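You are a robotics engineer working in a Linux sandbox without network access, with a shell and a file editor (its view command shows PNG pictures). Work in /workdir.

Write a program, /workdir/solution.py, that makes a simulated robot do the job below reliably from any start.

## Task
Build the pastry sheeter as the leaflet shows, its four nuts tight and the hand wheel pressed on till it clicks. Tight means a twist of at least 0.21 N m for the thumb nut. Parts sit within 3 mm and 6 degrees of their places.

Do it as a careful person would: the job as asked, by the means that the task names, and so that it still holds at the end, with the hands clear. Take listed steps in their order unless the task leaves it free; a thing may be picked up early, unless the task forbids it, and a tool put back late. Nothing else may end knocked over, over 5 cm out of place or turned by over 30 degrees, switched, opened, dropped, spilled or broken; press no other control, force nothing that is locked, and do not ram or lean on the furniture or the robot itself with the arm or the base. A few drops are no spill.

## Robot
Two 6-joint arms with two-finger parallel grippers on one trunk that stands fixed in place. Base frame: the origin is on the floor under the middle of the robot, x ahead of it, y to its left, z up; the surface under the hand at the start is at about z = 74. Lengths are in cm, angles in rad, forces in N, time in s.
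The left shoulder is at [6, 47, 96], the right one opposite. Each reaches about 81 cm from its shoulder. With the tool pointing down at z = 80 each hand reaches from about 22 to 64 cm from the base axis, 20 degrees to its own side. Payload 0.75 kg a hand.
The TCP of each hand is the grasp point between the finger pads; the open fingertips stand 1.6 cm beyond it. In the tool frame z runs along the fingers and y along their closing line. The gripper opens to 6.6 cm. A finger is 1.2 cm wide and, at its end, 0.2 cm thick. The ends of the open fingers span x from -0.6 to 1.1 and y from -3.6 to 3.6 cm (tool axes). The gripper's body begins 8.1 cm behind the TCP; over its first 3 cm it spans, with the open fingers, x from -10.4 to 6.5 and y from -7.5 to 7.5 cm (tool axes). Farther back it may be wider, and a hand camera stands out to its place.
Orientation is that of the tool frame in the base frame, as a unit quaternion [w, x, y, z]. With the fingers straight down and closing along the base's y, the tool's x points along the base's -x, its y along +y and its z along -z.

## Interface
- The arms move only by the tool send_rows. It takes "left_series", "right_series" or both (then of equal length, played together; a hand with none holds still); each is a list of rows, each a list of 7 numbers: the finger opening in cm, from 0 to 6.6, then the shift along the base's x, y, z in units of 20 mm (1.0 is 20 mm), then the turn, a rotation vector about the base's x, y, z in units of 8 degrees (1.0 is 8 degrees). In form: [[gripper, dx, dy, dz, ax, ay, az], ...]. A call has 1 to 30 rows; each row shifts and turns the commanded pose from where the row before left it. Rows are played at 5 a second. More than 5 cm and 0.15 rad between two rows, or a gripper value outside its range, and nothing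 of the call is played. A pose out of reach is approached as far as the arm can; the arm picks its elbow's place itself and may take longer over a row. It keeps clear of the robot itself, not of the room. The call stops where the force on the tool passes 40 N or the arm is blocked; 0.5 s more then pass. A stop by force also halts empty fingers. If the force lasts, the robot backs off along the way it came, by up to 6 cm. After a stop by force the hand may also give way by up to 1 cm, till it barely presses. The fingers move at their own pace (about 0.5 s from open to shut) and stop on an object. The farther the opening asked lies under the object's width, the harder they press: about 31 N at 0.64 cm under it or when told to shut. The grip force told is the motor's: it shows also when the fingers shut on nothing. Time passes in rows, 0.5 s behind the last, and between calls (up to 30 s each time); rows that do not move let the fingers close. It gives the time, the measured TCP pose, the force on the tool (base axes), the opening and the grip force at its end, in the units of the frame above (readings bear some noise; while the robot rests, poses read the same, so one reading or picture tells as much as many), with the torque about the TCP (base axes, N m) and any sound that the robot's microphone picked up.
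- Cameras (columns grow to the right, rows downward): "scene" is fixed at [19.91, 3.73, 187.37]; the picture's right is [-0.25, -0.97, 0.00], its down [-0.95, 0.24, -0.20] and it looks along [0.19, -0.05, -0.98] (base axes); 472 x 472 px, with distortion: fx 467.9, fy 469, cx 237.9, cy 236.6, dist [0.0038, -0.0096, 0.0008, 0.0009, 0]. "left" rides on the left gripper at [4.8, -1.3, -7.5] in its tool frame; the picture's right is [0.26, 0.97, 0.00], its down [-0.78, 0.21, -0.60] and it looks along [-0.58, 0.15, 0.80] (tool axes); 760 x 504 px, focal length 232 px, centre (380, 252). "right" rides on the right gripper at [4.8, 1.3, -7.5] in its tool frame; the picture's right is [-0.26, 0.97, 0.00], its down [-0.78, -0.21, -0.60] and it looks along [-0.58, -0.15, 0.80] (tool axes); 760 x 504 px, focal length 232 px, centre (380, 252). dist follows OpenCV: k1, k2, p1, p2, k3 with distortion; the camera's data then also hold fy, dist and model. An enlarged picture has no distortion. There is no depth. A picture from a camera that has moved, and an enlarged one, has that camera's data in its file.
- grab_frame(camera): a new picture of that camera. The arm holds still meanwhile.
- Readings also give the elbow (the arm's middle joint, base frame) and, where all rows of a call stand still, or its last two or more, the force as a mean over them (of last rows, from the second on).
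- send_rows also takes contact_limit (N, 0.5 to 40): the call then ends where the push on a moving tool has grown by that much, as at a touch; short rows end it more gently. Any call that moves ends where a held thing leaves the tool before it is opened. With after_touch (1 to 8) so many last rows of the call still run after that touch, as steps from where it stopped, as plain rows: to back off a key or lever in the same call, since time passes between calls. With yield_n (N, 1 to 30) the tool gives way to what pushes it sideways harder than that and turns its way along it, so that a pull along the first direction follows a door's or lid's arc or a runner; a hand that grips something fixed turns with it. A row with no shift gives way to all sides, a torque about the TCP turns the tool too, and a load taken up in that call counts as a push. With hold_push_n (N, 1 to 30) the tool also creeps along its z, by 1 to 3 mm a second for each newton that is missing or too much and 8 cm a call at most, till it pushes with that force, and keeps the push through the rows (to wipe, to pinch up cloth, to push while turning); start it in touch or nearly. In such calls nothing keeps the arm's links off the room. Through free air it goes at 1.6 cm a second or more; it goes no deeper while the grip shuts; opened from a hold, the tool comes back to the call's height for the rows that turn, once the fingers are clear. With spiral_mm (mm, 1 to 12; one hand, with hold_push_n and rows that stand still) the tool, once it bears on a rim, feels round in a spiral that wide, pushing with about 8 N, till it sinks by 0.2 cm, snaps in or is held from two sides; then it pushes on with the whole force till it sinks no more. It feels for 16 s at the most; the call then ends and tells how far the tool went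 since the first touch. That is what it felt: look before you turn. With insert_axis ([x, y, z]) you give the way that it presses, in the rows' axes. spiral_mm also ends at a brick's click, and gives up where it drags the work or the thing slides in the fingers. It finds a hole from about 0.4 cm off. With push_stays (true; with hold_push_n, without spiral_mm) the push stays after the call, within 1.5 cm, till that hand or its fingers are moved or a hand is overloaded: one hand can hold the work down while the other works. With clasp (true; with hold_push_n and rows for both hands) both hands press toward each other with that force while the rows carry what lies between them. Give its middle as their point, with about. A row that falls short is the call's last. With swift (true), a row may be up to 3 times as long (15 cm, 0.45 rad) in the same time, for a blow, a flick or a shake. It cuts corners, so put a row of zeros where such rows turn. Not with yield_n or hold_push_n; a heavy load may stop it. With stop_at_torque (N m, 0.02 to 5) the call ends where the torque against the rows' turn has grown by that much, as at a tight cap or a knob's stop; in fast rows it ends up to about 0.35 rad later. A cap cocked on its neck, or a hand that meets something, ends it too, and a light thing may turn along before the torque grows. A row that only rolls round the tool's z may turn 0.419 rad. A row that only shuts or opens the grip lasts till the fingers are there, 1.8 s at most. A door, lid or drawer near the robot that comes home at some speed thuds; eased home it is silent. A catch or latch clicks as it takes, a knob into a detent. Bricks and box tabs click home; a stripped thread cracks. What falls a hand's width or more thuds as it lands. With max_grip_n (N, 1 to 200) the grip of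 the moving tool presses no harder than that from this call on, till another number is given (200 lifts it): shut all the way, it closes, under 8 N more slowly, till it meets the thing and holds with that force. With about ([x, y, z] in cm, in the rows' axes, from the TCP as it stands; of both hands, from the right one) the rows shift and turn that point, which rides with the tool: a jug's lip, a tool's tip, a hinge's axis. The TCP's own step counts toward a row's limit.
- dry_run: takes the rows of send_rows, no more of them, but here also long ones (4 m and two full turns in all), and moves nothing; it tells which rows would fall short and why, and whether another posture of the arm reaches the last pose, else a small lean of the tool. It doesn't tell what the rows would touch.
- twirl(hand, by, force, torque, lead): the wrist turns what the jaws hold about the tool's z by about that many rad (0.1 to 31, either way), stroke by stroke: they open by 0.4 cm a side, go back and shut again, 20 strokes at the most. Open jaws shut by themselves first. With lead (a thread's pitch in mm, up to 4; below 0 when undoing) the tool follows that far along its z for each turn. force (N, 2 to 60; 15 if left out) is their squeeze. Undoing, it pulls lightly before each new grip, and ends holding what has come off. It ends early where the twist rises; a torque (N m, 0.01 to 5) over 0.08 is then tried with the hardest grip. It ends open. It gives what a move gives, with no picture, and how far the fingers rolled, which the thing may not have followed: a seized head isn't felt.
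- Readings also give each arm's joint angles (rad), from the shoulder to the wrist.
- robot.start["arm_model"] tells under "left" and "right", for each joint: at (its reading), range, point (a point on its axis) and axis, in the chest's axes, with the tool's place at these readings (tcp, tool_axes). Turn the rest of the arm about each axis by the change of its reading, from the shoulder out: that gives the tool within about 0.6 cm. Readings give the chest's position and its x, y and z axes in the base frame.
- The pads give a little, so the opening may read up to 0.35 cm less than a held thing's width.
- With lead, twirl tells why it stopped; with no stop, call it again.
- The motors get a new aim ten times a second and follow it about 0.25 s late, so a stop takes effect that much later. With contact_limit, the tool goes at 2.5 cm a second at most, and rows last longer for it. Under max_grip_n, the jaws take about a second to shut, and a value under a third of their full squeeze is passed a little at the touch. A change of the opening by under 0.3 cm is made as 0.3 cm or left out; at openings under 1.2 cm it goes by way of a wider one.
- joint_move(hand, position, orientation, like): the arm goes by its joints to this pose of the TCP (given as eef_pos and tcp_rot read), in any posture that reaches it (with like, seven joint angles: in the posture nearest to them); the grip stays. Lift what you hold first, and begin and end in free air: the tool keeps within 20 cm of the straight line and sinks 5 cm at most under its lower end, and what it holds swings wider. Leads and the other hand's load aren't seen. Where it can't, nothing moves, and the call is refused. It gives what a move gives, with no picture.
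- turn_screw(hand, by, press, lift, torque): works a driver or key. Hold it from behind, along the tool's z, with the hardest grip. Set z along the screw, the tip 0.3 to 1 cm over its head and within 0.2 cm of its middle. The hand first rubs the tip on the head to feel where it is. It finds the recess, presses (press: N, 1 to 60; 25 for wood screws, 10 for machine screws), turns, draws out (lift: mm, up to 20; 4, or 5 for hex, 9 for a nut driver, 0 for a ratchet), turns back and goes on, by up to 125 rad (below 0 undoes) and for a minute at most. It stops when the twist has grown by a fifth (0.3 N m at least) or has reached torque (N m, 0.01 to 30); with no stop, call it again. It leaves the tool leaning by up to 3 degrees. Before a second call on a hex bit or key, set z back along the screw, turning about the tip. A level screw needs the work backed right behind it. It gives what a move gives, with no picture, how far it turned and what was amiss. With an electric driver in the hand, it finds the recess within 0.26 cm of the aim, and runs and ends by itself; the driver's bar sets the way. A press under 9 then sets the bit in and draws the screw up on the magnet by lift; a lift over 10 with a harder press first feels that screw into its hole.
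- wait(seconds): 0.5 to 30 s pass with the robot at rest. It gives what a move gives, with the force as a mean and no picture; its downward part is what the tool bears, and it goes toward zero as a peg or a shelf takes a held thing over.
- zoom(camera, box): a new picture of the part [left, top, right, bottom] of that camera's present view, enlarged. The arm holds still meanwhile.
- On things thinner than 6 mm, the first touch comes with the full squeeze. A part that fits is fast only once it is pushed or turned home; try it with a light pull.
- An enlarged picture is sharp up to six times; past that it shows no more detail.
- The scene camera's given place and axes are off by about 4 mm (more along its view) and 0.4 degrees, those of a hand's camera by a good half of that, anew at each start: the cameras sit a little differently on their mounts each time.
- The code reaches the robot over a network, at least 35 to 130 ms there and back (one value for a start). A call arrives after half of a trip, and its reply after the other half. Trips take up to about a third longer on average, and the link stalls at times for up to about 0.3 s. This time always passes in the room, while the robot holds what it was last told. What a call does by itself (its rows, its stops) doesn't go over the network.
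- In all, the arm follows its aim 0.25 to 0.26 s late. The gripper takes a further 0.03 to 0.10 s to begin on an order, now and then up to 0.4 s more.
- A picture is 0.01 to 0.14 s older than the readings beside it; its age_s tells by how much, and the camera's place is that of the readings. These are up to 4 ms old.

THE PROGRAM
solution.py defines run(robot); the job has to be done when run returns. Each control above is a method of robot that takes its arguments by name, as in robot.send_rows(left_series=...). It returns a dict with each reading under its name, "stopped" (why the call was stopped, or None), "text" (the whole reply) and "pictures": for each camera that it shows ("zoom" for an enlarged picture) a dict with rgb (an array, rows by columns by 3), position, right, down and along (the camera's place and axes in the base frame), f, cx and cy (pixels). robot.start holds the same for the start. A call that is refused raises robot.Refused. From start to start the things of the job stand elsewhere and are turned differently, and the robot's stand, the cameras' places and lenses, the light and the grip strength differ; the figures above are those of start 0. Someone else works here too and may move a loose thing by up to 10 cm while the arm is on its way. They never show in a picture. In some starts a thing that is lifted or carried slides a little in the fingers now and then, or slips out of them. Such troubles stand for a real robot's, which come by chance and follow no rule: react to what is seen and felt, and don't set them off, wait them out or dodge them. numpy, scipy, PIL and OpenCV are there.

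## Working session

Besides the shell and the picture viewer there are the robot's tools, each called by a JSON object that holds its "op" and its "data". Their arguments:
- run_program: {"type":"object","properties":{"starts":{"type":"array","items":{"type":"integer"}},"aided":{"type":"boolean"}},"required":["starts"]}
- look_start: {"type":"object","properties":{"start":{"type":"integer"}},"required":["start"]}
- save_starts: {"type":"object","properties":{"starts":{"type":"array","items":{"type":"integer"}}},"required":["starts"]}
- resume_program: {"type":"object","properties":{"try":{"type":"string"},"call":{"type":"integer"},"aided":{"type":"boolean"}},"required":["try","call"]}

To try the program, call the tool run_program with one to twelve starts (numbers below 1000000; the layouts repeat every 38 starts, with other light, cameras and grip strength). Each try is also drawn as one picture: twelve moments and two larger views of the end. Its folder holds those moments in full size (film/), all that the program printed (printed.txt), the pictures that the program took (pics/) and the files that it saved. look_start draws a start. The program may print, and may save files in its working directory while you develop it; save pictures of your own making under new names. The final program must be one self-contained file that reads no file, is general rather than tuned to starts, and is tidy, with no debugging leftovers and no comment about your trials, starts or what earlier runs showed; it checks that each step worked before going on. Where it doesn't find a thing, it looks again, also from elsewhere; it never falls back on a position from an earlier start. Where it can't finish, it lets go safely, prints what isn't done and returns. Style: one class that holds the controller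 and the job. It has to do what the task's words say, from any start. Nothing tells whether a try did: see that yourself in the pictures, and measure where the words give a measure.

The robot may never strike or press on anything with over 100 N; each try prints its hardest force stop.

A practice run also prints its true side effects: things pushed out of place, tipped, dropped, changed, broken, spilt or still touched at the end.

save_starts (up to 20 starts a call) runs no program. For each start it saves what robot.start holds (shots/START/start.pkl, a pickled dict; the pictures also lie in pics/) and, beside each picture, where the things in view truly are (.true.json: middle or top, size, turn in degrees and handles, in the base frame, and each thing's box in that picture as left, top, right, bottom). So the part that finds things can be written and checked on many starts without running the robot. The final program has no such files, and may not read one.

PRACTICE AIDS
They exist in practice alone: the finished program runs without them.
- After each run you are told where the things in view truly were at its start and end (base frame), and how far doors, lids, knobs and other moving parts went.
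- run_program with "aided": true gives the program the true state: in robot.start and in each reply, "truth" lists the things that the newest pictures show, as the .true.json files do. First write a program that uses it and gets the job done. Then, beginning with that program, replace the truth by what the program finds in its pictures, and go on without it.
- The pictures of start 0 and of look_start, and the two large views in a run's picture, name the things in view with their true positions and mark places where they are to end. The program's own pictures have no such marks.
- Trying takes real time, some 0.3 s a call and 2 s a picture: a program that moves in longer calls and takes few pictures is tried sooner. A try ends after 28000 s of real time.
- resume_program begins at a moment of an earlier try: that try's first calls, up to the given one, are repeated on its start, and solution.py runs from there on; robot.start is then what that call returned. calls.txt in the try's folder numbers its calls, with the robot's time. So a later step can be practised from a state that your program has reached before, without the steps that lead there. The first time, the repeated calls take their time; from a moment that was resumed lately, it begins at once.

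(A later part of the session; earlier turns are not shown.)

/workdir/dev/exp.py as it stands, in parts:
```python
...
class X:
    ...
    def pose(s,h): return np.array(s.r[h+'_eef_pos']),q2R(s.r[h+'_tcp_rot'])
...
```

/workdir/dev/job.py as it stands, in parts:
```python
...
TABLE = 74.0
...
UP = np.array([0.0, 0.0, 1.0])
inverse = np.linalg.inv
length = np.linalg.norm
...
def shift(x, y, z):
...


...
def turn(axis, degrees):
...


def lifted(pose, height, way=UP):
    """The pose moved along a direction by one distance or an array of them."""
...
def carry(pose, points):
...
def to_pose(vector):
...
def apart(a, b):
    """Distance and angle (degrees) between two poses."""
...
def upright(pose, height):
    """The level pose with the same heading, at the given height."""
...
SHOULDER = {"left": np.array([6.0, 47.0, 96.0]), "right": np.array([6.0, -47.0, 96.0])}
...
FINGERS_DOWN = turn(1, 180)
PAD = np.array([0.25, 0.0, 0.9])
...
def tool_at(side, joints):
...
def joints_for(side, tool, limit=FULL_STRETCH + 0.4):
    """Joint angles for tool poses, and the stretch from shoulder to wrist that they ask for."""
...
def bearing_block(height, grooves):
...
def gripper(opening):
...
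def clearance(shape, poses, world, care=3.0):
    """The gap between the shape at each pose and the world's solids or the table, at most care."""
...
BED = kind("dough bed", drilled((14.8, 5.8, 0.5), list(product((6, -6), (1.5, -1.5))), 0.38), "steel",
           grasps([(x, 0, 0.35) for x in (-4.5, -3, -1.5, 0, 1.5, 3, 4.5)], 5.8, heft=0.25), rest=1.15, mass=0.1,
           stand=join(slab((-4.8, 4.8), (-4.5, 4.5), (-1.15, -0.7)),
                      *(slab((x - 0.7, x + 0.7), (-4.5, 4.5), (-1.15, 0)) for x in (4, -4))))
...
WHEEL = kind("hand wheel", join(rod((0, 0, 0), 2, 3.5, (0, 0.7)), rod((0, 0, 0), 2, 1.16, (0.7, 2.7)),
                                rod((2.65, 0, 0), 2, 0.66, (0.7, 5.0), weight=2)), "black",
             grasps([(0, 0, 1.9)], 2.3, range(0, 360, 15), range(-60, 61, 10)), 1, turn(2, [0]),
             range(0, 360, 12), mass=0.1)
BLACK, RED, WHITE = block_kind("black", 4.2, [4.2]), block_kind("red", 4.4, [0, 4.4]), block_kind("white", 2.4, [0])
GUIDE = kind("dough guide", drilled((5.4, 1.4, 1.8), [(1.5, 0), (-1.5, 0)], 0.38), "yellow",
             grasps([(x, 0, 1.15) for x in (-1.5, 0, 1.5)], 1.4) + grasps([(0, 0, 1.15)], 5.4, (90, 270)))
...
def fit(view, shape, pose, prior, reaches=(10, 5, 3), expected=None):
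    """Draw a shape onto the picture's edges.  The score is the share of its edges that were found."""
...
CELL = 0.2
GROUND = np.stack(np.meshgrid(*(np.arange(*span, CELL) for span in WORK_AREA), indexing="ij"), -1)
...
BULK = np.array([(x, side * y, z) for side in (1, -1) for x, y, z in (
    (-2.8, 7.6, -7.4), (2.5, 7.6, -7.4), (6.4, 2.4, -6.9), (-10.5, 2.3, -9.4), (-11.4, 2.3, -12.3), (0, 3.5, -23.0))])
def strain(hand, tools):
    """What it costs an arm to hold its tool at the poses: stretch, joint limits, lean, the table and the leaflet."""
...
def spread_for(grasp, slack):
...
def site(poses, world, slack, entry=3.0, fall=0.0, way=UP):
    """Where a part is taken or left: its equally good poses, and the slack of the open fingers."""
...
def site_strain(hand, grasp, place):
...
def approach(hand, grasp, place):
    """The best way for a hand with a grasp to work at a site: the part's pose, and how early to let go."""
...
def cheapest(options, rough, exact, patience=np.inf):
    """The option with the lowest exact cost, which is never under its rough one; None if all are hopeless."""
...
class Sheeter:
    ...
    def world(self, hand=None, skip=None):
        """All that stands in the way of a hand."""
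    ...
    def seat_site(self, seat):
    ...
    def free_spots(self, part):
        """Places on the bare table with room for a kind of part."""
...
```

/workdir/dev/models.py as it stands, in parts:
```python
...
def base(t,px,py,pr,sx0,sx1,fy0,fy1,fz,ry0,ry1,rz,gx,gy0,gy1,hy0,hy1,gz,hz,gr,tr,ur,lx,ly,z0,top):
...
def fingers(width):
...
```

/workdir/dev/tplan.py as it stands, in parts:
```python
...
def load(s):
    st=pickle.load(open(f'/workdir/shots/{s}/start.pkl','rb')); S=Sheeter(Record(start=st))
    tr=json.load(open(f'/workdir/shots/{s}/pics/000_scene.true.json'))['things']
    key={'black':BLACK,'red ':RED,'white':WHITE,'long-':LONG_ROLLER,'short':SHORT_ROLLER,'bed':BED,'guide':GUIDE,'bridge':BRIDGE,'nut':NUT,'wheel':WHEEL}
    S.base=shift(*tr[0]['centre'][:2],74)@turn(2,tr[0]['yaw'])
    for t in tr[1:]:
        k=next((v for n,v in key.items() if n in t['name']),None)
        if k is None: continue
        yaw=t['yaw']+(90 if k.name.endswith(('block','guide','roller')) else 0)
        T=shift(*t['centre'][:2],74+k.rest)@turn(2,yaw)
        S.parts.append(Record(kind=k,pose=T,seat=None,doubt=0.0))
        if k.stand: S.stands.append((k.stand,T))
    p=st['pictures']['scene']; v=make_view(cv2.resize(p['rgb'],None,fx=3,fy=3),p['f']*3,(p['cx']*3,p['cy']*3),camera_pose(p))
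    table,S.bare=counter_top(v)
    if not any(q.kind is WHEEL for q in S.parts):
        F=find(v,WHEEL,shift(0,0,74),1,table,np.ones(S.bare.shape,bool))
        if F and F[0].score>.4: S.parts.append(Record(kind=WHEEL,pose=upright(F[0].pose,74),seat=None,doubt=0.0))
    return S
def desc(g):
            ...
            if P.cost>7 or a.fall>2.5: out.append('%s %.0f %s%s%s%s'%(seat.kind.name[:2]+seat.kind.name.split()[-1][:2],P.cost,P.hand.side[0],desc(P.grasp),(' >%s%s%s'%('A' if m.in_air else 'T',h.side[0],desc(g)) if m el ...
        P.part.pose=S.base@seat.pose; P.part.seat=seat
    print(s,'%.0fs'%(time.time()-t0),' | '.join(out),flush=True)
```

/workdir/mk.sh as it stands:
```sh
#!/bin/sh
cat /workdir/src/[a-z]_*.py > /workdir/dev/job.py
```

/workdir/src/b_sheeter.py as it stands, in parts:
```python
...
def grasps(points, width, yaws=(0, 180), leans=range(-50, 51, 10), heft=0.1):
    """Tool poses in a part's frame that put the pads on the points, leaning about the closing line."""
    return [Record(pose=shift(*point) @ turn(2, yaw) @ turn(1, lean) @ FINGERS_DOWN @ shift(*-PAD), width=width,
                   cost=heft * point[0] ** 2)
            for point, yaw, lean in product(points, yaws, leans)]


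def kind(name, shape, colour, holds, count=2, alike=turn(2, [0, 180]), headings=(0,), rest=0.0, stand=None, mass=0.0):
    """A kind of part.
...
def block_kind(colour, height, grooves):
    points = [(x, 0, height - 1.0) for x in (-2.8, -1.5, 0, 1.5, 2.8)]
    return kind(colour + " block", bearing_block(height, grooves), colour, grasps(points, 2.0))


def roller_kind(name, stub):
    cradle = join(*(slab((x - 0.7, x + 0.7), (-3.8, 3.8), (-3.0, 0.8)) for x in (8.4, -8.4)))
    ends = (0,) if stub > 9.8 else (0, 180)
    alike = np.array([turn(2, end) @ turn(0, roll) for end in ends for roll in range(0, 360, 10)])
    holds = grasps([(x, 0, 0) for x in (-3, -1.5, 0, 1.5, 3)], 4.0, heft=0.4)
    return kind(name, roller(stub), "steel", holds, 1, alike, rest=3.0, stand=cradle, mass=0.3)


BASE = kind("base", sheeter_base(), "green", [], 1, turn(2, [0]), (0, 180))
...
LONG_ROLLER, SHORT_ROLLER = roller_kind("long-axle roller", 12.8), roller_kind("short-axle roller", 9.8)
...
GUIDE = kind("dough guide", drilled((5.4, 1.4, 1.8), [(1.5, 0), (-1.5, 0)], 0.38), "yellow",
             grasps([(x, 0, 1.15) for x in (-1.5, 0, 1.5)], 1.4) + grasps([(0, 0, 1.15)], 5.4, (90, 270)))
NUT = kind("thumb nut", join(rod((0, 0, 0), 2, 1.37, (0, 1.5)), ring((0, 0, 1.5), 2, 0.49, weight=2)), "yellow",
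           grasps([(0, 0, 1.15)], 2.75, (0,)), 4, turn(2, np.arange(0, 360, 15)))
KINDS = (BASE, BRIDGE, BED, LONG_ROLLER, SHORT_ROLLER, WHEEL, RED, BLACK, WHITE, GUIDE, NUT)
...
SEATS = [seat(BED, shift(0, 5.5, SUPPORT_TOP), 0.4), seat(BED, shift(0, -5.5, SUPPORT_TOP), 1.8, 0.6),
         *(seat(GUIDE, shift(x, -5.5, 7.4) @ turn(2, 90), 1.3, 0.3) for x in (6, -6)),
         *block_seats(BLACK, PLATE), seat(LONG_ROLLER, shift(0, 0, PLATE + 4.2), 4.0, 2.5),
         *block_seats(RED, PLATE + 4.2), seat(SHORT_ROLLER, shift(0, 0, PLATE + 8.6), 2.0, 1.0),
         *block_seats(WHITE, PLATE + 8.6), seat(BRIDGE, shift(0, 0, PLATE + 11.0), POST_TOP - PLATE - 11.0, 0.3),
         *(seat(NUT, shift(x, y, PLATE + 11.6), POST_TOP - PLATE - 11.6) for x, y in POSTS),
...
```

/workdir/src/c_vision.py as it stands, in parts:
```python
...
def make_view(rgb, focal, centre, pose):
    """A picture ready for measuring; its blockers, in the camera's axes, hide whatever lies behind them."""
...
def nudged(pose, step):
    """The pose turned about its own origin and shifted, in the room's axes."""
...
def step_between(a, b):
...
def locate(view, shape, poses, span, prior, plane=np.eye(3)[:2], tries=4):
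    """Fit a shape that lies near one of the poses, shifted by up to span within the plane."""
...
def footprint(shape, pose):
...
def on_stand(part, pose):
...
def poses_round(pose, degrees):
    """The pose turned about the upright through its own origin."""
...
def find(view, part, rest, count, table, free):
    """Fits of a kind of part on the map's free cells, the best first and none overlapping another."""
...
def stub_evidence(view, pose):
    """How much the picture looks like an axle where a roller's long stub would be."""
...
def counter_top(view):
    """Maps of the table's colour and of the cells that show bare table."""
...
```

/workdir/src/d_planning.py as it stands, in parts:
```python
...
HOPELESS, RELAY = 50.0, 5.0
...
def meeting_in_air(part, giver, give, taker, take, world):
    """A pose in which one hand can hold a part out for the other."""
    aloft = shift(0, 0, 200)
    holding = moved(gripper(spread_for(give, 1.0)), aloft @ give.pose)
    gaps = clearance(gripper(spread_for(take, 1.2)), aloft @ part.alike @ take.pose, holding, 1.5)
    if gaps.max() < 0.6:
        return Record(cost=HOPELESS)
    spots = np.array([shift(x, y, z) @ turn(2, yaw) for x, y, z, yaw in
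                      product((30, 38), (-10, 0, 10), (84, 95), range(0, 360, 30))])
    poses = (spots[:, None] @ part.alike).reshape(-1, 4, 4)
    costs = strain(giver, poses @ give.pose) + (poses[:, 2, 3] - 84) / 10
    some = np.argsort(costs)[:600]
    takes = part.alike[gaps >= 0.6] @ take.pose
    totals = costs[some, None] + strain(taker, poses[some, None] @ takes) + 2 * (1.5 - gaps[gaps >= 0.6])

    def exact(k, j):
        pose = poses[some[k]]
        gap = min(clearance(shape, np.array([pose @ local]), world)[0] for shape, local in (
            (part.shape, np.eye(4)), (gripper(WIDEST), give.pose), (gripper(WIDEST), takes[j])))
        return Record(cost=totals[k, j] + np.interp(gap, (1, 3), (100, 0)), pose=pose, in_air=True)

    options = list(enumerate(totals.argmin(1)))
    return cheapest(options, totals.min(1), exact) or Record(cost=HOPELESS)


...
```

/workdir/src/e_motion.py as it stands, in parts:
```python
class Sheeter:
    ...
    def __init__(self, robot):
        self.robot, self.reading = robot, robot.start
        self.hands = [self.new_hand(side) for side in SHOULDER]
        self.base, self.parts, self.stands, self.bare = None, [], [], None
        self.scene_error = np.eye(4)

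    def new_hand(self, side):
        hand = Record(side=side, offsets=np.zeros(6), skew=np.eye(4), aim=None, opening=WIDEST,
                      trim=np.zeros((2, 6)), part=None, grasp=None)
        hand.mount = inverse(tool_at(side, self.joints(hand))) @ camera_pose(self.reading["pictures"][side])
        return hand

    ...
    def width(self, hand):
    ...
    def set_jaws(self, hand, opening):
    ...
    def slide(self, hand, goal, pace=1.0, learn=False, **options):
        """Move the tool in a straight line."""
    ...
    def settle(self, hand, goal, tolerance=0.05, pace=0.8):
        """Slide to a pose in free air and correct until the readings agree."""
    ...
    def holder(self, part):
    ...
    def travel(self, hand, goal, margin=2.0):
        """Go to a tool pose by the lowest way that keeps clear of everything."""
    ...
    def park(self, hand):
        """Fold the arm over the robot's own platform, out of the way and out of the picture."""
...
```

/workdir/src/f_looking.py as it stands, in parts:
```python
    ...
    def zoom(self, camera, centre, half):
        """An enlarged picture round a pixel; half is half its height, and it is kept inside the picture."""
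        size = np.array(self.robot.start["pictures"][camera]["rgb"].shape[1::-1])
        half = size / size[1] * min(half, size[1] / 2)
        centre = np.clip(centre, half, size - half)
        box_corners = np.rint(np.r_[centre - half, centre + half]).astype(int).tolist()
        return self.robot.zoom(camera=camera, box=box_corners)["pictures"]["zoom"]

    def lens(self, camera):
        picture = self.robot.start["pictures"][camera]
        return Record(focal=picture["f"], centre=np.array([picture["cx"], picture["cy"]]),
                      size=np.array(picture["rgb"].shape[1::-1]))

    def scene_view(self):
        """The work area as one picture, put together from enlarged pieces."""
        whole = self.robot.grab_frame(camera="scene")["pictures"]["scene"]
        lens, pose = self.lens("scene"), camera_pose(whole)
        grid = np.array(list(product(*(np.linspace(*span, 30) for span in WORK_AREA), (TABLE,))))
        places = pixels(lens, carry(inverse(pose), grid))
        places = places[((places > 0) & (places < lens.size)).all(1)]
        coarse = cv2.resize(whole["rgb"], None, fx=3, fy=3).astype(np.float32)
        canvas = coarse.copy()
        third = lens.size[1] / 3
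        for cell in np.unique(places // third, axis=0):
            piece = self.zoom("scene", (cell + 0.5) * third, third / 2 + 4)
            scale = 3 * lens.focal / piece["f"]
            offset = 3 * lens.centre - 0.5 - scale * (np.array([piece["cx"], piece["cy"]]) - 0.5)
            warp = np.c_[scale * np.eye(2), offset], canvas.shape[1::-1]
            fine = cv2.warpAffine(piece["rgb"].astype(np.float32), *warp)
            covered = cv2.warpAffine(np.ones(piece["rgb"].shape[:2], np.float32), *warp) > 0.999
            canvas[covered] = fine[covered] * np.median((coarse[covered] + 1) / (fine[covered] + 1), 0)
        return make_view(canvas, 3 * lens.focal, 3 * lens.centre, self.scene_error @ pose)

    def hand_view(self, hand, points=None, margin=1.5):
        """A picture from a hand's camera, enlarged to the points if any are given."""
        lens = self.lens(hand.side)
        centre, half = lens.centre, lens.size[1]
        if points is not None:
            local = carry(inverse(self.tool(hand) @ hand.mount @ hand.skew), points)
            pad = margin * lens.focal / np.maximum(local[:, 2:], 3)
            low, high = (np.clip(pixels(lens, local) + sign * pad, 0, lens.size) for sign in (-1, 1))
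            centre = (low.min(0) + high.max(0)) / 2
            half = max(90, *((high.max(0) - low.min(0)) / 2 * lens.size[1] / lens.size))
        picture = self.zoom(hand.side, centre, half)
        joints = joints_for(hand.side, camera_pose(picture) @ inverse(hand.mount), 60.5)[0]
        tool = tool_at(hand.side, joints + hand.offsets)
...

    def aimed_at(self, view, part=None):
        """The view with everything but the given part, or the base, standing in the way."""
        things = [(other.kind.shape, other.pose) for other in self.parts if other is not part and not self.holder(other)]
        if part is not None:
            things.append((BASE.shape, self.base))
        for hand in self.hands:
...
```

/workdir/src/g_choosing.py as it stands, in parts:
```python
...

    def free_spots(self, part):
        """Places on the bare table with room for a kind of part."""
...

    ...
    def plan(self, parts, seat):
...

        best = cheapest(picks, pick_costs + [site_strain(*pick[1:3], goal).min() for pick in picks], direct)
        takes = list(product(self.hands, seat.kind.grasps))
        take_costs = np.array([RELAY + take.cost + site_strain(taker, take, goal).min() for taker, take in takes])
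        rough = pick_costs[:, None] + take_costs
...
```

```bash
cd /workdir && python - <<'E'
p='src/b_sheeter.py'; s=open(p).read()
s=s.replace("for x in (-2.8, -1.5, 0, 1.5, 2.8)]","for x in (-3.2, -1.6, 0, 1.6, 3.2)]")
s=s.replace("holds = grasps([(x, 0, 0) for x in","holds = grasps([(x, 0, 0.25) for x in")
s=s.replace("4.2), 4.0, 2.5)","4.2), 4.0, 3.0)")
open(p,'w').write(s)
E
cat > /tmp/dbg.py <<'E'
import sys; sys.path.insert(0,'/workdir/dev')
from tplan import *
for s in map(int,sys.argv[1:]):
  S=load(s)
  for seat in SEATS[:13]:
    parts=[p for p in S.parts if p.kind is seat.kind and p.seat is None]
    goal=S.seat_site(seat); o=''
    def best(place):
        O=list(product(S.hands,seat.kind.grasps)); r=[g.cost+site_strain(h,g,place).min() for h,g in O]
        b=cheapest(O,r,lambda h,g:Record(cost=g.cost+approach(h,g,place).cost,h=h,g=g,f=approach(h,g,place).fall))
        return '%.0f/'%min(r)+('%.0f %s%s f%.1f'%(b.cost,b.h.side[0],desc(b.g),b.f) if b else 'none')
    print(s,seat.kind.name,'place',best(goal),'picks',[(p.pose[:2,3].round().tolist(),best(site(p.pose@p.kind.alike,S.world(),1.2))) for p in parts],len(S.free_spots(seat.kind)))
    parts[0].pose=S.base@seat.pose; parts[0].seat=seat
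E
./mk.sh; python /tmp/dbg.py 0 4
```

```text
0 dough bed place 2/3 l+0.0/-30 f0.0 picks [([47.0, 27.0], '0/2 l+0.0/-0 f0.0'), ([55.0, 29.0], '0/2 l+0.0/-0 f0.0')] 5
0 dough bed place 0/0 l+0.0/+20 f0.0 picks [([55.0, 29.0], '0/2 l+0.0/-0 f0.0')] 5
0 dough guide place 0/1 r+0.0/+10 f0.3 picks [([59.0, -9.0], '2/none'), ([51.0, -20.0], '0/1 r+0.0/-0 f0.0')] 178
0 dough guide place 0/1 l+0.0/-10 f0.3 picks [([51.0, -20.0], '0/1 r+0.0/-0 f0.0')] 178
0 black block place 1/6 r+0.0/+10 f2.5 picks [([24.0, 7.0], '0/0 l+0.0/+0 f0.0'), ([28.0, -18.0], '0/0 r+0.0/-0 f0.0')] 83
0 black block place 0/4 l+0.0/+10 f2.5 picks [([28.0, -18.0], '0/0 r+0.0/-0 f0.0')] 83
0 long-axle roller place 1/6 l+0.0/+20 f3.0 picks [([27.0, 25.0], '0/0 l+0.0/+0 f0.0')] 0
0 red block place 1/1 r+0.0/-20 f0.0 picks [([28.0, -10.0], '0/0 r+0.0/-0 f0.0'), ([63.0, -42.0], '0/1 r+0.0/-20 f0.0')] 83
0 red block place 0/1 l+0.0/+10 f0.0 picks [([63.0, -42.0], '0/1 r+0.0/-20 f0.0')] 83
0 short-axle roller place 1/1 l+0.0/-20 f0.0 picks [([34.0, 28.0], '0/0 l+0.0/+0 f0.0')] 0
0 white block place 1/2 r+3.2/-20 f0.0 picks [([33.0, -27.0], '0/0 r+0.0/-0 f0.0'), ([26.0, -36.0], '0/0 r+0.0/-10 f0.0')] 83
0 white block place 0/2 l+3.2/-10 f0.0 picks [([26.0, -36.0], '0/0 r+0.0/-10 f0.0')] 83
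0 bridge plate place 1/1 l+0.0/-30 f0.0 picks [([42.0, -34.0], '0/0 r+0.0/-0 f0.0')] 0
4 dough bed place 0/0 r+0.0/+10 f0.0 picks [([52.0, 11.0], '1/4 l+0.0/+20 f0.0'), ([61.0, 9.0], '110/none')] 0
4 dough bed place 1/1 r+0.0/+20 f0.0 picks [([61.0, 9.0], '110/none')] 0
4 dough guide place 0/2 l+1.5/-30 f0.3 picks [([59.0, -26.0], '0/2 r+0.0/+20* f0.0'), ([63.0, -33.0], '0/3 r+0.0/+10* f0.0')] 139
4 dough guide place 2/3 r+0.0/+40* f0.3 picks [([63.0, -33.0], '0/3 r+0.0/+10* f0.0')] 139
4 black block place 0/3 r+0.0/-0 f1.8 picks [([33.0, -26.0], '0/0 r+0.0/-0 f0.0'), ([31.0, -32.0], '0/0 r+0.0/-0 f0.0')] 61
4 black block place 14/20 r+0.0/-40 f3.1 picks [([31.0, -32.0], '0/0 r+0.0/-0 f0.0')] 61
4 long-axle roller place 0/5 r+0.0/-10 f3.0 picks [([32.0, 16.0], '0/0 l+0.0/+0 f0.0')] 0
4 red block place 0/0 r+0.0/-0 f0.0 picks [([34.0, -38.0], '0/0 r+0.0/-0 f0.0'), ([31.0, -46.0], '0/0 r+0.0/-0 f0.0')] 61
4 red block place 9/10 r-1.6/+40 f0.0 picks [([31.0, -46.0], '0/0 r+0.0/-0 f0.0')] 61
4 short-axle roller place 0/0 r+0.0/-10 f0.0 picks [([40.0, 19.0], '0/0 l+0.0/+0 f0.0')] 0
4 white block place 0/1 r-3.2/-0 f0.0 picks [([34.0, -52.0], '0/0 r+0.0/-10 f0.0'), ([56.0, -45.0], '0/1 r+1.6/-10 f0.0')] 61
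4 white block place 7/8 r-3.2/+40 f0.3 picks [([56.0, -45.0], '0/1 r+1.6/-10 f0.0')] 61
4 bridge plate place 0/0 r+0.0/-20 f0.0 picks [([46.0, -40.0], '0/0 r+0.0/-0 f0.0')] 0
```

```bash
cd /workdir && cat > /tmp/dbg.py <<'E'
import sys; sys.path.insert(0,'/workdir/dev')
from tplan import *
np.set_printoptions(precision=2,suppress=True,linewidth=200)
S=load(4); p=[p for p in S.parts if p.kind is BED][1]; h=S.hands[0]; print(p.pose[:3,3],p.pose[:3,0])
for g in BED.grasps:
    T=p.pose@g.pose; q,d=joints_for('left',T); d2=joints_for('left',lifted(T,4))[1]
    x,_,z=carry(T,BULK).T
    if d<59.3: print(desc(g),q,'%.1f %.1f'%(d,d2),'beyond %.1f low %.1f'%((x-.25*(z-74)).max()-max(61,T[0,3]+3),z.min()-74))
S=load(0); p=[p for p in S.parts if p.kind is GUIDE and p.pose[0,3]>58][0]; print(p.pose[:3,3],p.pose[:3,0]); h=S.hands[1]; W=S.world()
for g in GUIDE.grasps:
    T=p.pose@g.pose; c=strain(h,T)
    if c<20: print(desc(g),'%.1f'%c,clearance(gripper(spread_for(g,1.2)),lifted(T,np.array([0,1.5,3.5])),W,1.0))
E
python /tmp/dbg.py
```

```text
[60.8   9.2  75.15] [-0.16 -0.99  0.  ]
[59.3 -9.4 74. ] [-0.6  0.8  0. ]
+0.0/+30* 1.8 [0.16 0.16 0.16]
+0.0/+20* 5.7 [0.27 0.4  0.32]
```

```bash
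cd /workdir && cat > /tmp/dbg.py <<'E'
import sys; sys.path.insert(0,'/workdir/dev')
from tplan import *
def need(S,poses,kind,up):
    b=99
    for h in S.hands:
        T=(poses[:,None]@np.array([g.pose for g in kind.grasps])).reshape(-1,4,4)
        low=carry(T,BULK)[...,2].min(-1)-74
        d=np.maximum(joints_for(h.side,T)[1],joints_for(h.side,lifted(T,up))[1]); b=min(b,d[low>1.5].min())
    return b
for s in range(20):
    S=load(s); o=[]
    for p in S.parts:
        d=need(S,p.pose@p.kind.alike,p.kind,2)
        if d>57: o.append('%s(%.0f,%.0f) %.1f'%(p.kind.name.split()[-1],*p.pose[:2,3],d))
    o.append('||')
    for seat in SEATS:
        d=need(S,S.base@seat.poses,seat.kind,0 if seat.kind is WHEEL else seat.entry+.5)
        if d>57: o.append('%s %.1f'%(seat.kind.name,d))
    print(s,any(p.kind is WHEEL for p in S.parts),*o)
E
python /tmp/dbg.py
```

```text
0 True ||
1 True ||
2 False ||
3 True guide(59,3) 58.1 ||
4 True bed(61,9) 61.0 || black block 57.0 red block 57.1
5 True ||
6 True ||
7 False ||
8 True ||
9 True block(65,-38) 60.2 || hand wheel 69.4
10 False guide(72,-27) 59.1 ||
11 True ||
12 True ||
13 False ||
14 False ||
15 True ||
16 True ||
17 True ||
18 True guide(56,-1) 58.6 ||
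19 True ||
```

```bash
cd /workdir && python - <<'E'
p='src/b_sheeter.py'; s=open(p).read()
s=s.replace('''                   cost=heft * point[0] ** 2)
            for point, yaw, lean in product(points, yaws, leans)]
''','''                   cost=heft * point[0] ** 2, firm=True)
            for point, yaw, lean in product(points, yaws, leans)]


def askew(holds, axis, degrees, rise=0.0):
    """Grasps that meet a part at an angle.  They reach farther, but only serve to bring it nearer."""
    turned = []
    for grasp, sign in product(holds, (1, -1)):
        pad = carry(grasp.pose, PAD[None])[0]
        pose = shift(*pad + rise * UP) @ turn(axis, sign * degrees) @ shift(*-pad) @ grasp.pose
        turned.append(Record(pose=pose, width=grasp.width + degrees / 25, cost=grasp.cost + 2 + degrees / 10,
                             firm=False, square=grasp.pose))
    return turned
''')
s=s.replace('''    return kind(colour + " block", bearing_block(height, grooves), colour, grasps(points, 2.0))''','''    middle = grasps(points[2:3], 2.0)
    return kind(colour + " block", bearing_block(height, grooves), colour,
                grasps(points, 2.0) + askew(middle, 0, 14) + askew(middle, 2, 25))''')
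s=s.replace('''             grasps([(x, 0, 1.15) for x in (-1.5, 0, 1.5)], 1.4) + grasps([(0, 0, 1.15)], 5.4, (90, 270)))''','''             grasps([(x, 0, 1.2) for x in (-1.5, 0, 1.5)], 1.4) + grasps([(0, 0, 1.2)], 5.4, (90, 270))
             + askew(grasps([(0, 0, 1.2)], 1.4), 0, 15, 0.3) + askew(grasps([(0, 0, 1.2)], 1.4), 2, 30))''')
open(p,'w').write(s)

p='src/g_choosing.py'; s=open(p).read()
s=s.replace('''        best = cheapest(picks, pick_costs + [site_strain(*pick[1:3], goal).min() for pick in picks], direct)
        takes = list(product(self.hands, seat.kind.grasps))
''','''        rough = [site_strain(hand, grasp, goal).min() if grasp.firm else HOPELESS for _, hand, grasp, _ in picks]
        best = cheapest(picks, pick_costs + rough, direct)
        takes = [(hand, grasp) for hand in self.hands for grasp in seat.kind.grasps if grasp.firm]
''')
open(p,'w').write(s)

p='src/e_motion.py'; s=open(p).read()
s=s.replace('''        self.scene_error = np.eye(4)
''','''        self.scene_error, self.misses = np.eye(4), []
        self.lenses = {camera: Record(focal=picture["f"], centre=np.array([picture["cx"], picture["cy"]]),
                                      size=np.array(picture["rgb"].shape[1::-1]))
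                       for camera, picture in robot.start["pictures"].items()}
''')
s=s.replace("part=None, grasp=None)","part=None, grasp=None, sightings=[])")
open(p,'w').write(s)

p='src/f_looking.py'; s=open(p).read()
a=s.index('    def lens(self'); b=s.index('    def scene_view')
s=s[:a]+s[b:]
s=s.replace('size = np.array(self.robot.start["pictures"][camera]["rgb"].shape[1::-1])','size = self.lenses[camera].size')
s=s.replace('self.lens("scene")','self.lenses["scene"]').replace('self.lens(hand.side)','self.lenses[hand.side]')
s=s.replace('''        return make_view(canvas, 3 * lens.focal, 3 * lens.centre, self.scene_error @ pose)''','''        view = make_view(canvas, 3 * lens.focal, 3 * lens.centre, self.scene_error @ pose)
        view.hand = None
        return view''')
s=s.replace('''        things = [(other.kind.shape, other.pose) for other in self.parts if other is not part and not self.holder(other)]
        if part is not None:
''','''        things = [(other.kind.shape, other.pose) for other in self.parts if other is not part and not self.holder(other)]
        if part is not None and self.base is not None:
''')
s+='''
    def close_view(self, hand, part, margin=1.5):
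        return self.aimed_at(self.hand_view(hand, carry(part.pose, part.kind.shape.corners), margin), part)

    def spot(self, view):
        """Add the parts that the view shows and that are not known yet; returns the map of bare table."""
        table, bare = counter_top(view)
        free = np.ones(bare.shape, bool)
        for kind_of_part in KINDS[1:]:
            for shape, pose in [(BASE.shape, self.base)] + [(part.kind.shape, part.pose) for part in self.parts
                                                            if not self.holder(part)]:
                free[footprint(shape, pose)] = False
            alike = (LONG_ROLLER, SHORT_ROLLER) if kind_of_part is SHORT_ROLLER else (kind_of_part,)
            wanted = [k for k in alike for _ in range(k.count - sum(part.kind is k for part in self.parts))]
            if not wanted or kind_of_part is LONG_ROLLER:
                continue
            self.aimed_at(view, kind_of_part)
            lowest = -kind_of_part.shape.corners[:, 2].min()
            heights = {kind_of_part.rest, lowest if self.misses else kind_of_part.rest}
            fits = [found for height in heights
                    for found in find(view, kind_of_part, shift(0, 0, TABLE + height), len(wanted) + 2, table, free)
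                    if sum(length(found.pose[:2, 3] - place) < 2 for k, place in self.misses if k in alike) < 2]
            fits = sorted(fits, key=lambda found: -found.score)[:len(wanted)]
            if fits and wanted[0] is LONG_ROLLER:
                for found in fits:
                    found.pose = max(found.pose @ turn(2, [0, 180]), key=lambda pose: stub_evidence(view, pose))
                fits.sort(key=lambda found: -stub_evidence(view, found.pose))
            for k, found in zip(wanted, fits):
                height = min(heights, key=lambda h: abs(TABLE + h - found.pose[2, 3]))
                self.parts.append(Record(kind=k, pose=upright(found.pose, TABLE + height), seat=None,
                                         doubt=20 * max(0.0, 0.5 - found.score) * (k.count > 1)))
        return bare

    def survey(self):
        """Look over the whole table and find the base and the loose parts anew."""
        for hand in self.hands:
            self.park(hand)
        view = self.scene_view()
        self.parts = [part for part in self.parts if part.seat or self.holder(part)]
        if self.base is None:
            table, bare = counter_top(view)
            bases = find(view, BASE, shift(0, 0, TABLE), 1, table, np.ones(bare.shape, bool))
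            if not bases:
                raise RuntimeError("the base is not to be seen")
            self.base = upright(bases[0].pose, TABLE)
        self.bare = self.spot(view)
        known = [pose[:2, 3] for _, pose in self.stands]
        self.stands += [(part.kind.stand, part.pose) for part in self.parts if on_stand(part.kind, part.pose)
                        and all(length(part.pose[:2, 3] - place) > 3 for place in known)]

    # ------------------------------------------------------------ calibrating

    def lookouts(self, hand, target):
        """Tool poses above everything from which a hand's camera sees a point, as varied as possible."""
        towards = np.degrees(np.arctan2(*(target - SHOULDER[hand.side])[1::-1]))
        tools = np.array([shift(*target[:2], z) @ turn(2, towards + side) @ shift(-back, 0, 0) @ turn(1, -lean)
                          @ turn(2, roll) @ FINGERS_DOWN for z, side, back, lean, roll in
                          product((94, 100), (-50, 0, 50), (0, 8, 16, 24), (0, 20, 40), range(0, 360, 30))])
        ray = carry(inverse(tools @ hand.mount), target[None])[:, 0]
        joints, stretch = joints_for(hand.side, tools)
        good = ((strain(hand, tools) < 3) & (stretch < 57) & (np.abs(ray[:, 0]) < 0.6 * ray[:, 2])
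                & (np.abs(ray[:, 1] + 0.2 * ray[:, 2]) < 0.3 * ray[:, 2]) & (carry(tools, BULK)[..., 2].min(1) > 94))
        tools, joints, distance = tools[good], joints[good] * (3, 3, 3, 1.5, 1.5, 0.7), length(ray[good], axis=1)
        chosen = [np.argmin(distance / 10 + length(joints - np.median(joints, 0), axis=1))]
        while len(chosen) < 5:
            novelty = length(joints[:, None] - joints[chosen], axis=2).min(1)
            chosen.append(np.argmax(novelty * 25 / (distance + 5)))
        return tools[chosen[:1] + sorted(chosen[1:], key=lambda k: joints[k, 5])]

    def sight_base(self, hand, span, prior):
        """Fit the base in a hand's picture; what the picture says of the camera's place comes with it."""
        view = self.aimed_at(self.hand_view(hand, carry(self.base, BASE.shape.corners), span + 1))
        found = locate(view, BASE.shape, poses_round(self.base, (0, -4, 4) if span > 2 else (0,)), span, prior)
        found.view, found.seen_as = view, inverse(view.pose) @ found.pose
        return found

    def adjust(self):
        """Find the joint offsets, the cameras' skew and the base's place that explain all sightings best."""
        spreads = np.r_[np.radians([1.5, 1.5, 1.5, 4, 4, 4]), np.radians([0.3] * 3), [0.25] * 3]
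        floor = inverse(doubt(0.06, 0.03))
        sightings = [(k, hand, found, np.linalg.cholesky(inverse(inverse(found.weight) + floor)).T)
                     for k, hand in enumerate(self.hands) for found in hand.sightings]

        def unpack(x):
            return x[:24].reshape(2, 12) * spreads, nudged(self.base, np.r_[0, 0, x[24] / 10, x[25:], 0])

        def misfit(x):
            arms, base = unpack(x)
            errors = [root @ step_between(base, tool_at(hand.side, found.view.joints + arms[k, :6]) @ hand.mount
                                          @ to_pose(arms[k, 6:]) @ found.seen_as) for k, hand, found, root in sightings]
            return np.r_[np.ravel(errors), x[:24], x[24:] / 3]

        solution = least_squares(misfit, np.zeros(27), loss="soft_l1", f_scale=2.0)
        arms, self.base = unpack(solution.x)
        for hand, arm in zip(self.hands, arms):
            hand.offsets, hand.skew = arm[:6], to_pose(arm[6:])
        return np.sqrt((solution.fun[:-27].reshape(-1, 6) ** 2).mean(1))

    def calibrate(self):
        """Let each arm look at the base from several postures, and learn where its tool truly is."""
        first_guess = self.base
        for hand in self.hands:
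            hand.sightings = []
        for hand in sorted(self.hands, key=lambda hand: length(self.base[:3, 3] - SHOULDER[hand.side])):
            for tool in self.lookouts(hand, self.base[:3, 3] + 4 * UP):
                self.travel(hand, tool, 4.0)
                found = self.sight_base(hand, 5.0 if len(hand.sightings) < 2 else 2.0, doubt(5, 3))
                if found.score > 0.3:
                    hand.sightings.append(found)
                    misfits = self.adjust()
            self.park(hand)
            if len(hand.sightings) < 3 or np.median(misfits) > 3:
                raise RuntimeError("the sightings of the base do not agree")
        correction = self.base @ inverse(first_guess)
        self.scene_error = correction @ self.scene_error
        self.stands = [(shape, correction @ pose) for shape, pose in self.stands]
        for part in self.parts:
            part.pose = correction @ part.pose
        self.base = max(self.base @ turn(2, [0, 180]), key=self.base_evidence)

    def base_evidence(self, base):
        fits = (fit(found.view, BASE.shape, found.pose @ inverse(self.base) @ base, doubt(0.3, 0.1), (3,))
                for hand in self.hands for found in hand.sightings)
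        return sum(found.score for found in fits)
'''
s=s.replace("if k in alike) < 2]","if k is kind_of_part) < 2]")
open(p,'w').write(s)
E
cat > src/h_job.py <<'E'

    # ------------------------------------------------------------ handling a part

    def make_room(self, hand):
        for other in self.hands:
            if other is not hand and not other.part:
                self.park(other)

    def sight(self, hand, part, span):
        """Measure a part that rests, or that the other hand holds, from close by."""
        view = self.close_view(hand, part, span + 0.7)
        if self.holder(part):
            poses, prior = part.pose[None], doubt(2, 0.4)
        else:
            headings = (0,) if span < 2 or part.kind is NUT else range(0, 360, 12) if part.kind is WHEEL else (0, -6, 6)
            poses, prior = poses_round(part.pose, headings), doubt((0.5, 0.5, 10), (2, 2, 0.15))
        found = locate(view, part.kind.shape, poses, span, prior)
        if found.score < 0.25:
            self.misses.append((part.kind, part.pose[:2, 3]))
            raise RuntimeError(f"the {part.kind.name} is not where it was")
        part.pose = found.pose

    def feel(self, hand):
        """Measure how the part lies in the fingers."""
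        part, grasp = hand.part, hand.grasp
        if abs(self.width(hand) - grasp.width) > (0.6 if grasp.firm else 1.6):
            raise RuntimeError(f"the {part.kind.name} is not in the fingers")
        part.pose = self.tool(hand) @ inverse(grasp.pose)
        view = self.close_view(hand, part)
        pads = view.tool @ shift(*PAD)
        if grasp.firm:
            poses = pads @ turn(1, [0, -7, 7]) @ shift(*-PAD) @ inverse(grasp.pose)
            prior = doubt((0.8, 6, 0.8), (0.6, 0.1, 0.6), view.tool)
        else:
            poses, prior = view.tool @ inverse(np.array([grasp.pose, grasp.square])), doubt(10, 0.6)
        found = locate(view, part.kind.shape, poses, 0.9, prior, view.tool[:3, ::2].T)
        if found.score < 0.2:
            raise RuntimeError(f"the {part.kind.name} lies oddly in the fingers")
        hand.grasp = Record(**{**vars(grasp), "pose": inverse(found.pose) @ view.tool, "cost": 0.0})
        part.pose = found.pose

    def pick(self, hand, part, pose, grasp):
        """Take a part from where it rests, or from the other hand; pose is the one that the grasp refers to."""
        part.pose, giver = pose, self.holder(part)
        way = -(pose @ grasp.pose)[:3, 2] if giver else UP
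        self.make_room(hand)
        self.set_jaws(hand, spread_for(grasp, 1.2))
        self.travel(hand, lifted(pose @ grasp.pose, 5.0, way))
        self.sight(hand, part, 1.0 if giver else 3.0)
        self.slide(hand, lifted(part.pose @ grasp.pose, 2.6, way), learn=True)
        self.sight(hand, part, 0.6)
        tool = part.pose @ grasp.pose
        self.settle(hand, lifted(tool, 2.0, way), 0.12)
        self.slide(hand, lifted(tool, 0.5, way), learn=True)
        self.settle(hand, tool, 0.1)
        self.set_jaws(hand, 0.0)
        if abs(self.width(hand) - grasp.width) > (0.6 if grasp.firm else 1.6):
            raise RuntimeError(f"the fingers missed the {part.kind.name}")
        if giver:
            self.let_go(giver, -self.tool(giver)[:3, 2], 5.0, 1.2)
        hand.part, hand.grasp = part, Record(**{**vars(grasp), "pose": inverse(part.pose) @ self.tool(hand)})
        if not giver:
            self.slide(hand, lifted(self.tool(hand), 3.0), 1.5)
        self.feel(hand)

    def let_go(self, hand, way, rise, slack):
        tool, grasp = self.tool(hand), hand.grasp
        self.set_jaws(hand, spread_for(grasp, slack))
        hand.part = hand.grasp = None
        self.slide(hand, lifted(tool, rise, way), 1.5)

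    def pass_on(self, hand, meeting):
        """Hold the part out, or set it down, for the next grasp."""
        self.make_room(hand)
        part = hand.part
        self.travel(hand, lifted(meeting.pose @ hand.grasp.pose, 0.0 if meeting.in_air else 3.0))
        self.feel(hand)
        if not meeting.in_air:
            tool = meeting.pose @ hand.grasp.pose
            self.slide(hand, lifted(tool, 0.6), learn=True)
            self.slide(hand, lifted(tool, 0.05))
            self.let_go(hand, UP, 4.0, 0.8)
            part.pose, part.doubt = meeting.pose, 0.0

    def follow_base(self, hand):
        """Measure the base again from where the hand stands."""
        found = self.sight_base(hand, 0.6, doubt((0.25, 0.25, 2), (0.5, 0.5, 0.1)))
        if found.score < 0.2:
            raise RuntimeError("the base is not where it was")
        for part in self.parts:
            if part.seat:
                part.pose = found.pose @ inverse(self.base) @ part.pose
        self.base = upright(found.pose, TABLE)
        return found.pose

    def line_up(self, hand, seat):
        """Bring the held part to just before its seat; returns the tool's pose for the part seated, and the fall."""
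        self.make_room(hand)
        place = self.seat_site(seat)
        way = approach(hand, hand.grasp, place)
        local = inverse(self.base) @ way.pose
        self.travel(hand, lifted(way.pose @ hand.grasp.pose, seat.entry + 1.5, place.way))
        for _ in range(3):
            base = self.follow_base(hand)
            self.feel(hand)
            tool = base @ local @ hand.grasp.pose
            error = step_between(self.tool(hand), tool)
            self.slide(hand, lifted(tool, seat.entry + 0.8, place.way), learn=True)
            if length(np.cross(error[3:], place.way)) < 0.4 and length(error[:3]) < 0.04:
                break
        self.settle(hand, lifted(tool, seat.entry + 0.3, place.way))
        return tool, place.way, way.fall

    def insert(self, hand, seat):
        """Lower the held part over its pins, and let go."""
        part = hand.part
        tool, way, fall = self.line_up(hand, seat)
        for height in (max(seat.entry - 0.6, fall), fall):
            self.slide(hand, lifted(tool, height, way), 0.8)
            if (self.tool(hand) - tool)[:3, 3] @ way > height + 0.3:
                self.slide(hand, lifted(tool, seat.entry + 1.5, way))
                raise RuntimeError(f"the {part.kind.name} does not go on")
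        self.let_go(hand, UP, max(4.0, seat.entry + 1 - fall), 0.6)
        part.pose, part.seat = self.base @ seat.pose, seat
        self.check_seated(hand, part)

    def check_seated(self, hand, part):
        view = self.close_view(hand, part)
        poses = lifted(part.pose, np.arange(0, part.seat.entry + 0.5, 0.5), self.base[:3, :3] @ part.seat.way)
        found = locate(view, part.kind.shape, poses, 0.3, doubt(3, 0.4))
        distance, angle = apart(found.pose, part.pose)
        if found.score < 0.2 or distance > 0.3 or angle > 5:
            raise RuntimeError(f"the {part.kind.name} is not seated")

    def mount(self, seat):
        """Bring a part to its seat, by way of another grasp if need be."""
        for _ in range(6):
            loose = [part for part in self.parts if part.kind is seat.kind and not part.seat]
            held = [part for part in loose if self.holder(part)]
            plan = self.plan(held or loose, seat) if loose else None
            if plan is None:
                raise RuntimeError(f"no {seat.kind.name} is within reach")
            if not held:
                self.pick(plan.hand, plan.part, plan.pose, plan.grasp)
            elif plan.meeting:
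                self.pass_on(plan.hand, plan.meeting)
                if plan.meeting.in_air:
                    self.pick(plan.meeting.taker, plan.part, plan.part.pose @ plan.meeting.turn, plan.meeting.take)
            else:
                return self.insert(plan.hand, seat)
        raise RuntimeError(f"no grasp brings the {seat.kind.name} to its place")
E
python - <<'E'
p='/workdir/src/d_planning.py'; s=open(p).read()
s=s.replace('''    takes = part.alike[gaps >= 0.6] @ take.pose
''','''    turns = part.alike[gaps >= 0.6]
    takes = turns @ take.pose
''').replace("pose=pose, in_air=True)","pose=pose, in_air=True, turn=turns[j])")
open(p,'w').write(s)
E
./mk.sh; (python dev/tplan.py 0 2 3 > /tmp/a.txt 2>&1 & python dev/tplan.py 1 5 7 >/tmp/b.txt 2>&1; wait); cat /tmp/a.txt /tmp/b.txt
```

```text
0 113s dobe 11 l+1.5/-20 | GUI:NONE | loro 7 l+0.0/+20 f3.0 | BLO:NONE | BLO:NONE | hawh 7 r+0.0/+30
2 26s dobe 17 l-1.5/+20 >Ar+4.5/-20 | dogu 13 l+0.0/+30* >Tr+0.0/+0* | dogu 49 r+0.0/+25 >Tr+0.0/+10* f0.3 | blbl 12 r+0.0/+20 f3.4 | loro 8 r+0.0/-30 f3.0 | thnu 10 l+0.0/+20 >Tr+0.0/+0
3 147s GUI:NONE | BLO:NONE | loro 6 l+0.0/+10 f3.0 | BLO:NONE | BLO:NONE | thnu 7 l+0.0/+20 | hawh 7 r+0.0/+30
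1 52s dobe 17 l+0.0/-0 >Ar-4.5/+50 | dobe 18 l-1.5/+20 >Ar+4.5/-20 f0.3 | dogu 13 r-1.5/+30 f0.3 | dogu 19 l+0.0/+20* | blbl 19 r+3.2/+10 >Tr+0.0/+30 f4.0 | loro 8 r+0.0/-30 f3.0 | NUT:NONE | hawh 8 r+0.0/+30
5 21s dobe 17 l-1.5/+20 >Ar-4.5/+20 | dobe 16 l+1.5/-20 >Ar+4.5/-20 f0.3 | loro 7 r+0.0/-20 f3.0 | thnu 9 r+0.0/+20 | hawh 8 r+0.0/+30
7 186s dobe 26 l+0.0/+20 >Ar-4.5/+50 f0.3 | GUI:NONE | dogu 23 r+0.0/-0 >Tr+0.0/+40* | BLO:NONE | blbl 6 r+0.0/+20 f2.8 | loro 8 l+0.0/-30 f3.0 | BLO:NONE | BLO:NONE | brpl 7 r-1.2/+30
```

```bash
cd /workdir && python - <<'E'
p='src/h_job.py'; s=open(p).read()
s=s.replace('''        if not giver:
            self.slide(hand, lifted(self.tool(hand), 3.0), 1.5)
''','''        if not giver:
            self.vacate(part)
            self.slide(hand, lifted(self.tool(hand), 3.0), 1.5)
''')
open(p,'w').write(s)
p='src/g_choosing.py'; s=open(p).read()
s=s.replace('''    def free_spots(''','''    def vacate(self, part):
        if not on_stand(part.kind, part.pose):
            self.bare |= cv2.dilate(footprint(part.kind.shape, part.pose).astype(np.uint8), np.ones((17, 17))) > 0

    def free_spots(''')
open(p,'w').write(s)
p='dev/tplan.py'; s=open(p).read()
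s=s.replace("    table,S.bare","    for f in glob.glob(f'/workdir/runs/0*_start{s}/scene.pkl')[-1:]: v=make_view(*pickle.load(open(f,'rb')))\n    table,S.bare")
s=s.replace("        P.part.pose=S.base","        S.vacate(P.part); P.part.pose=S.base")
open(p,'w').write(s)
E
./mk.sh; cat > /tmp/dbg.py <<'E'
import sys; sys.path.insert(0,'/workdir/dev')
from tplan import *
ims=[]
for s in (0,3):
    S=load(s); im=np.dstack([S.bare*120]*3).astype(np.uint8)
    for p in S.parts: im[footprint(p.kind.shape,p.pose)]=(0,0,200)
    im[footprint(BASE.shape,S.base)]=(0,150,0)
    for x in S.free_spots(RED): cv2.circle(im,tuple(int(v) for v in ((x-GROUND[0,0])/CELL)[::-1]),2,(255,255,0),-1)
    ims.append(im[::-1,::-1])
cv2.imwrite('pics/m.png',np.hstack(ims))
E
python /tmp/dbg.py
```

```text
(no output)
```

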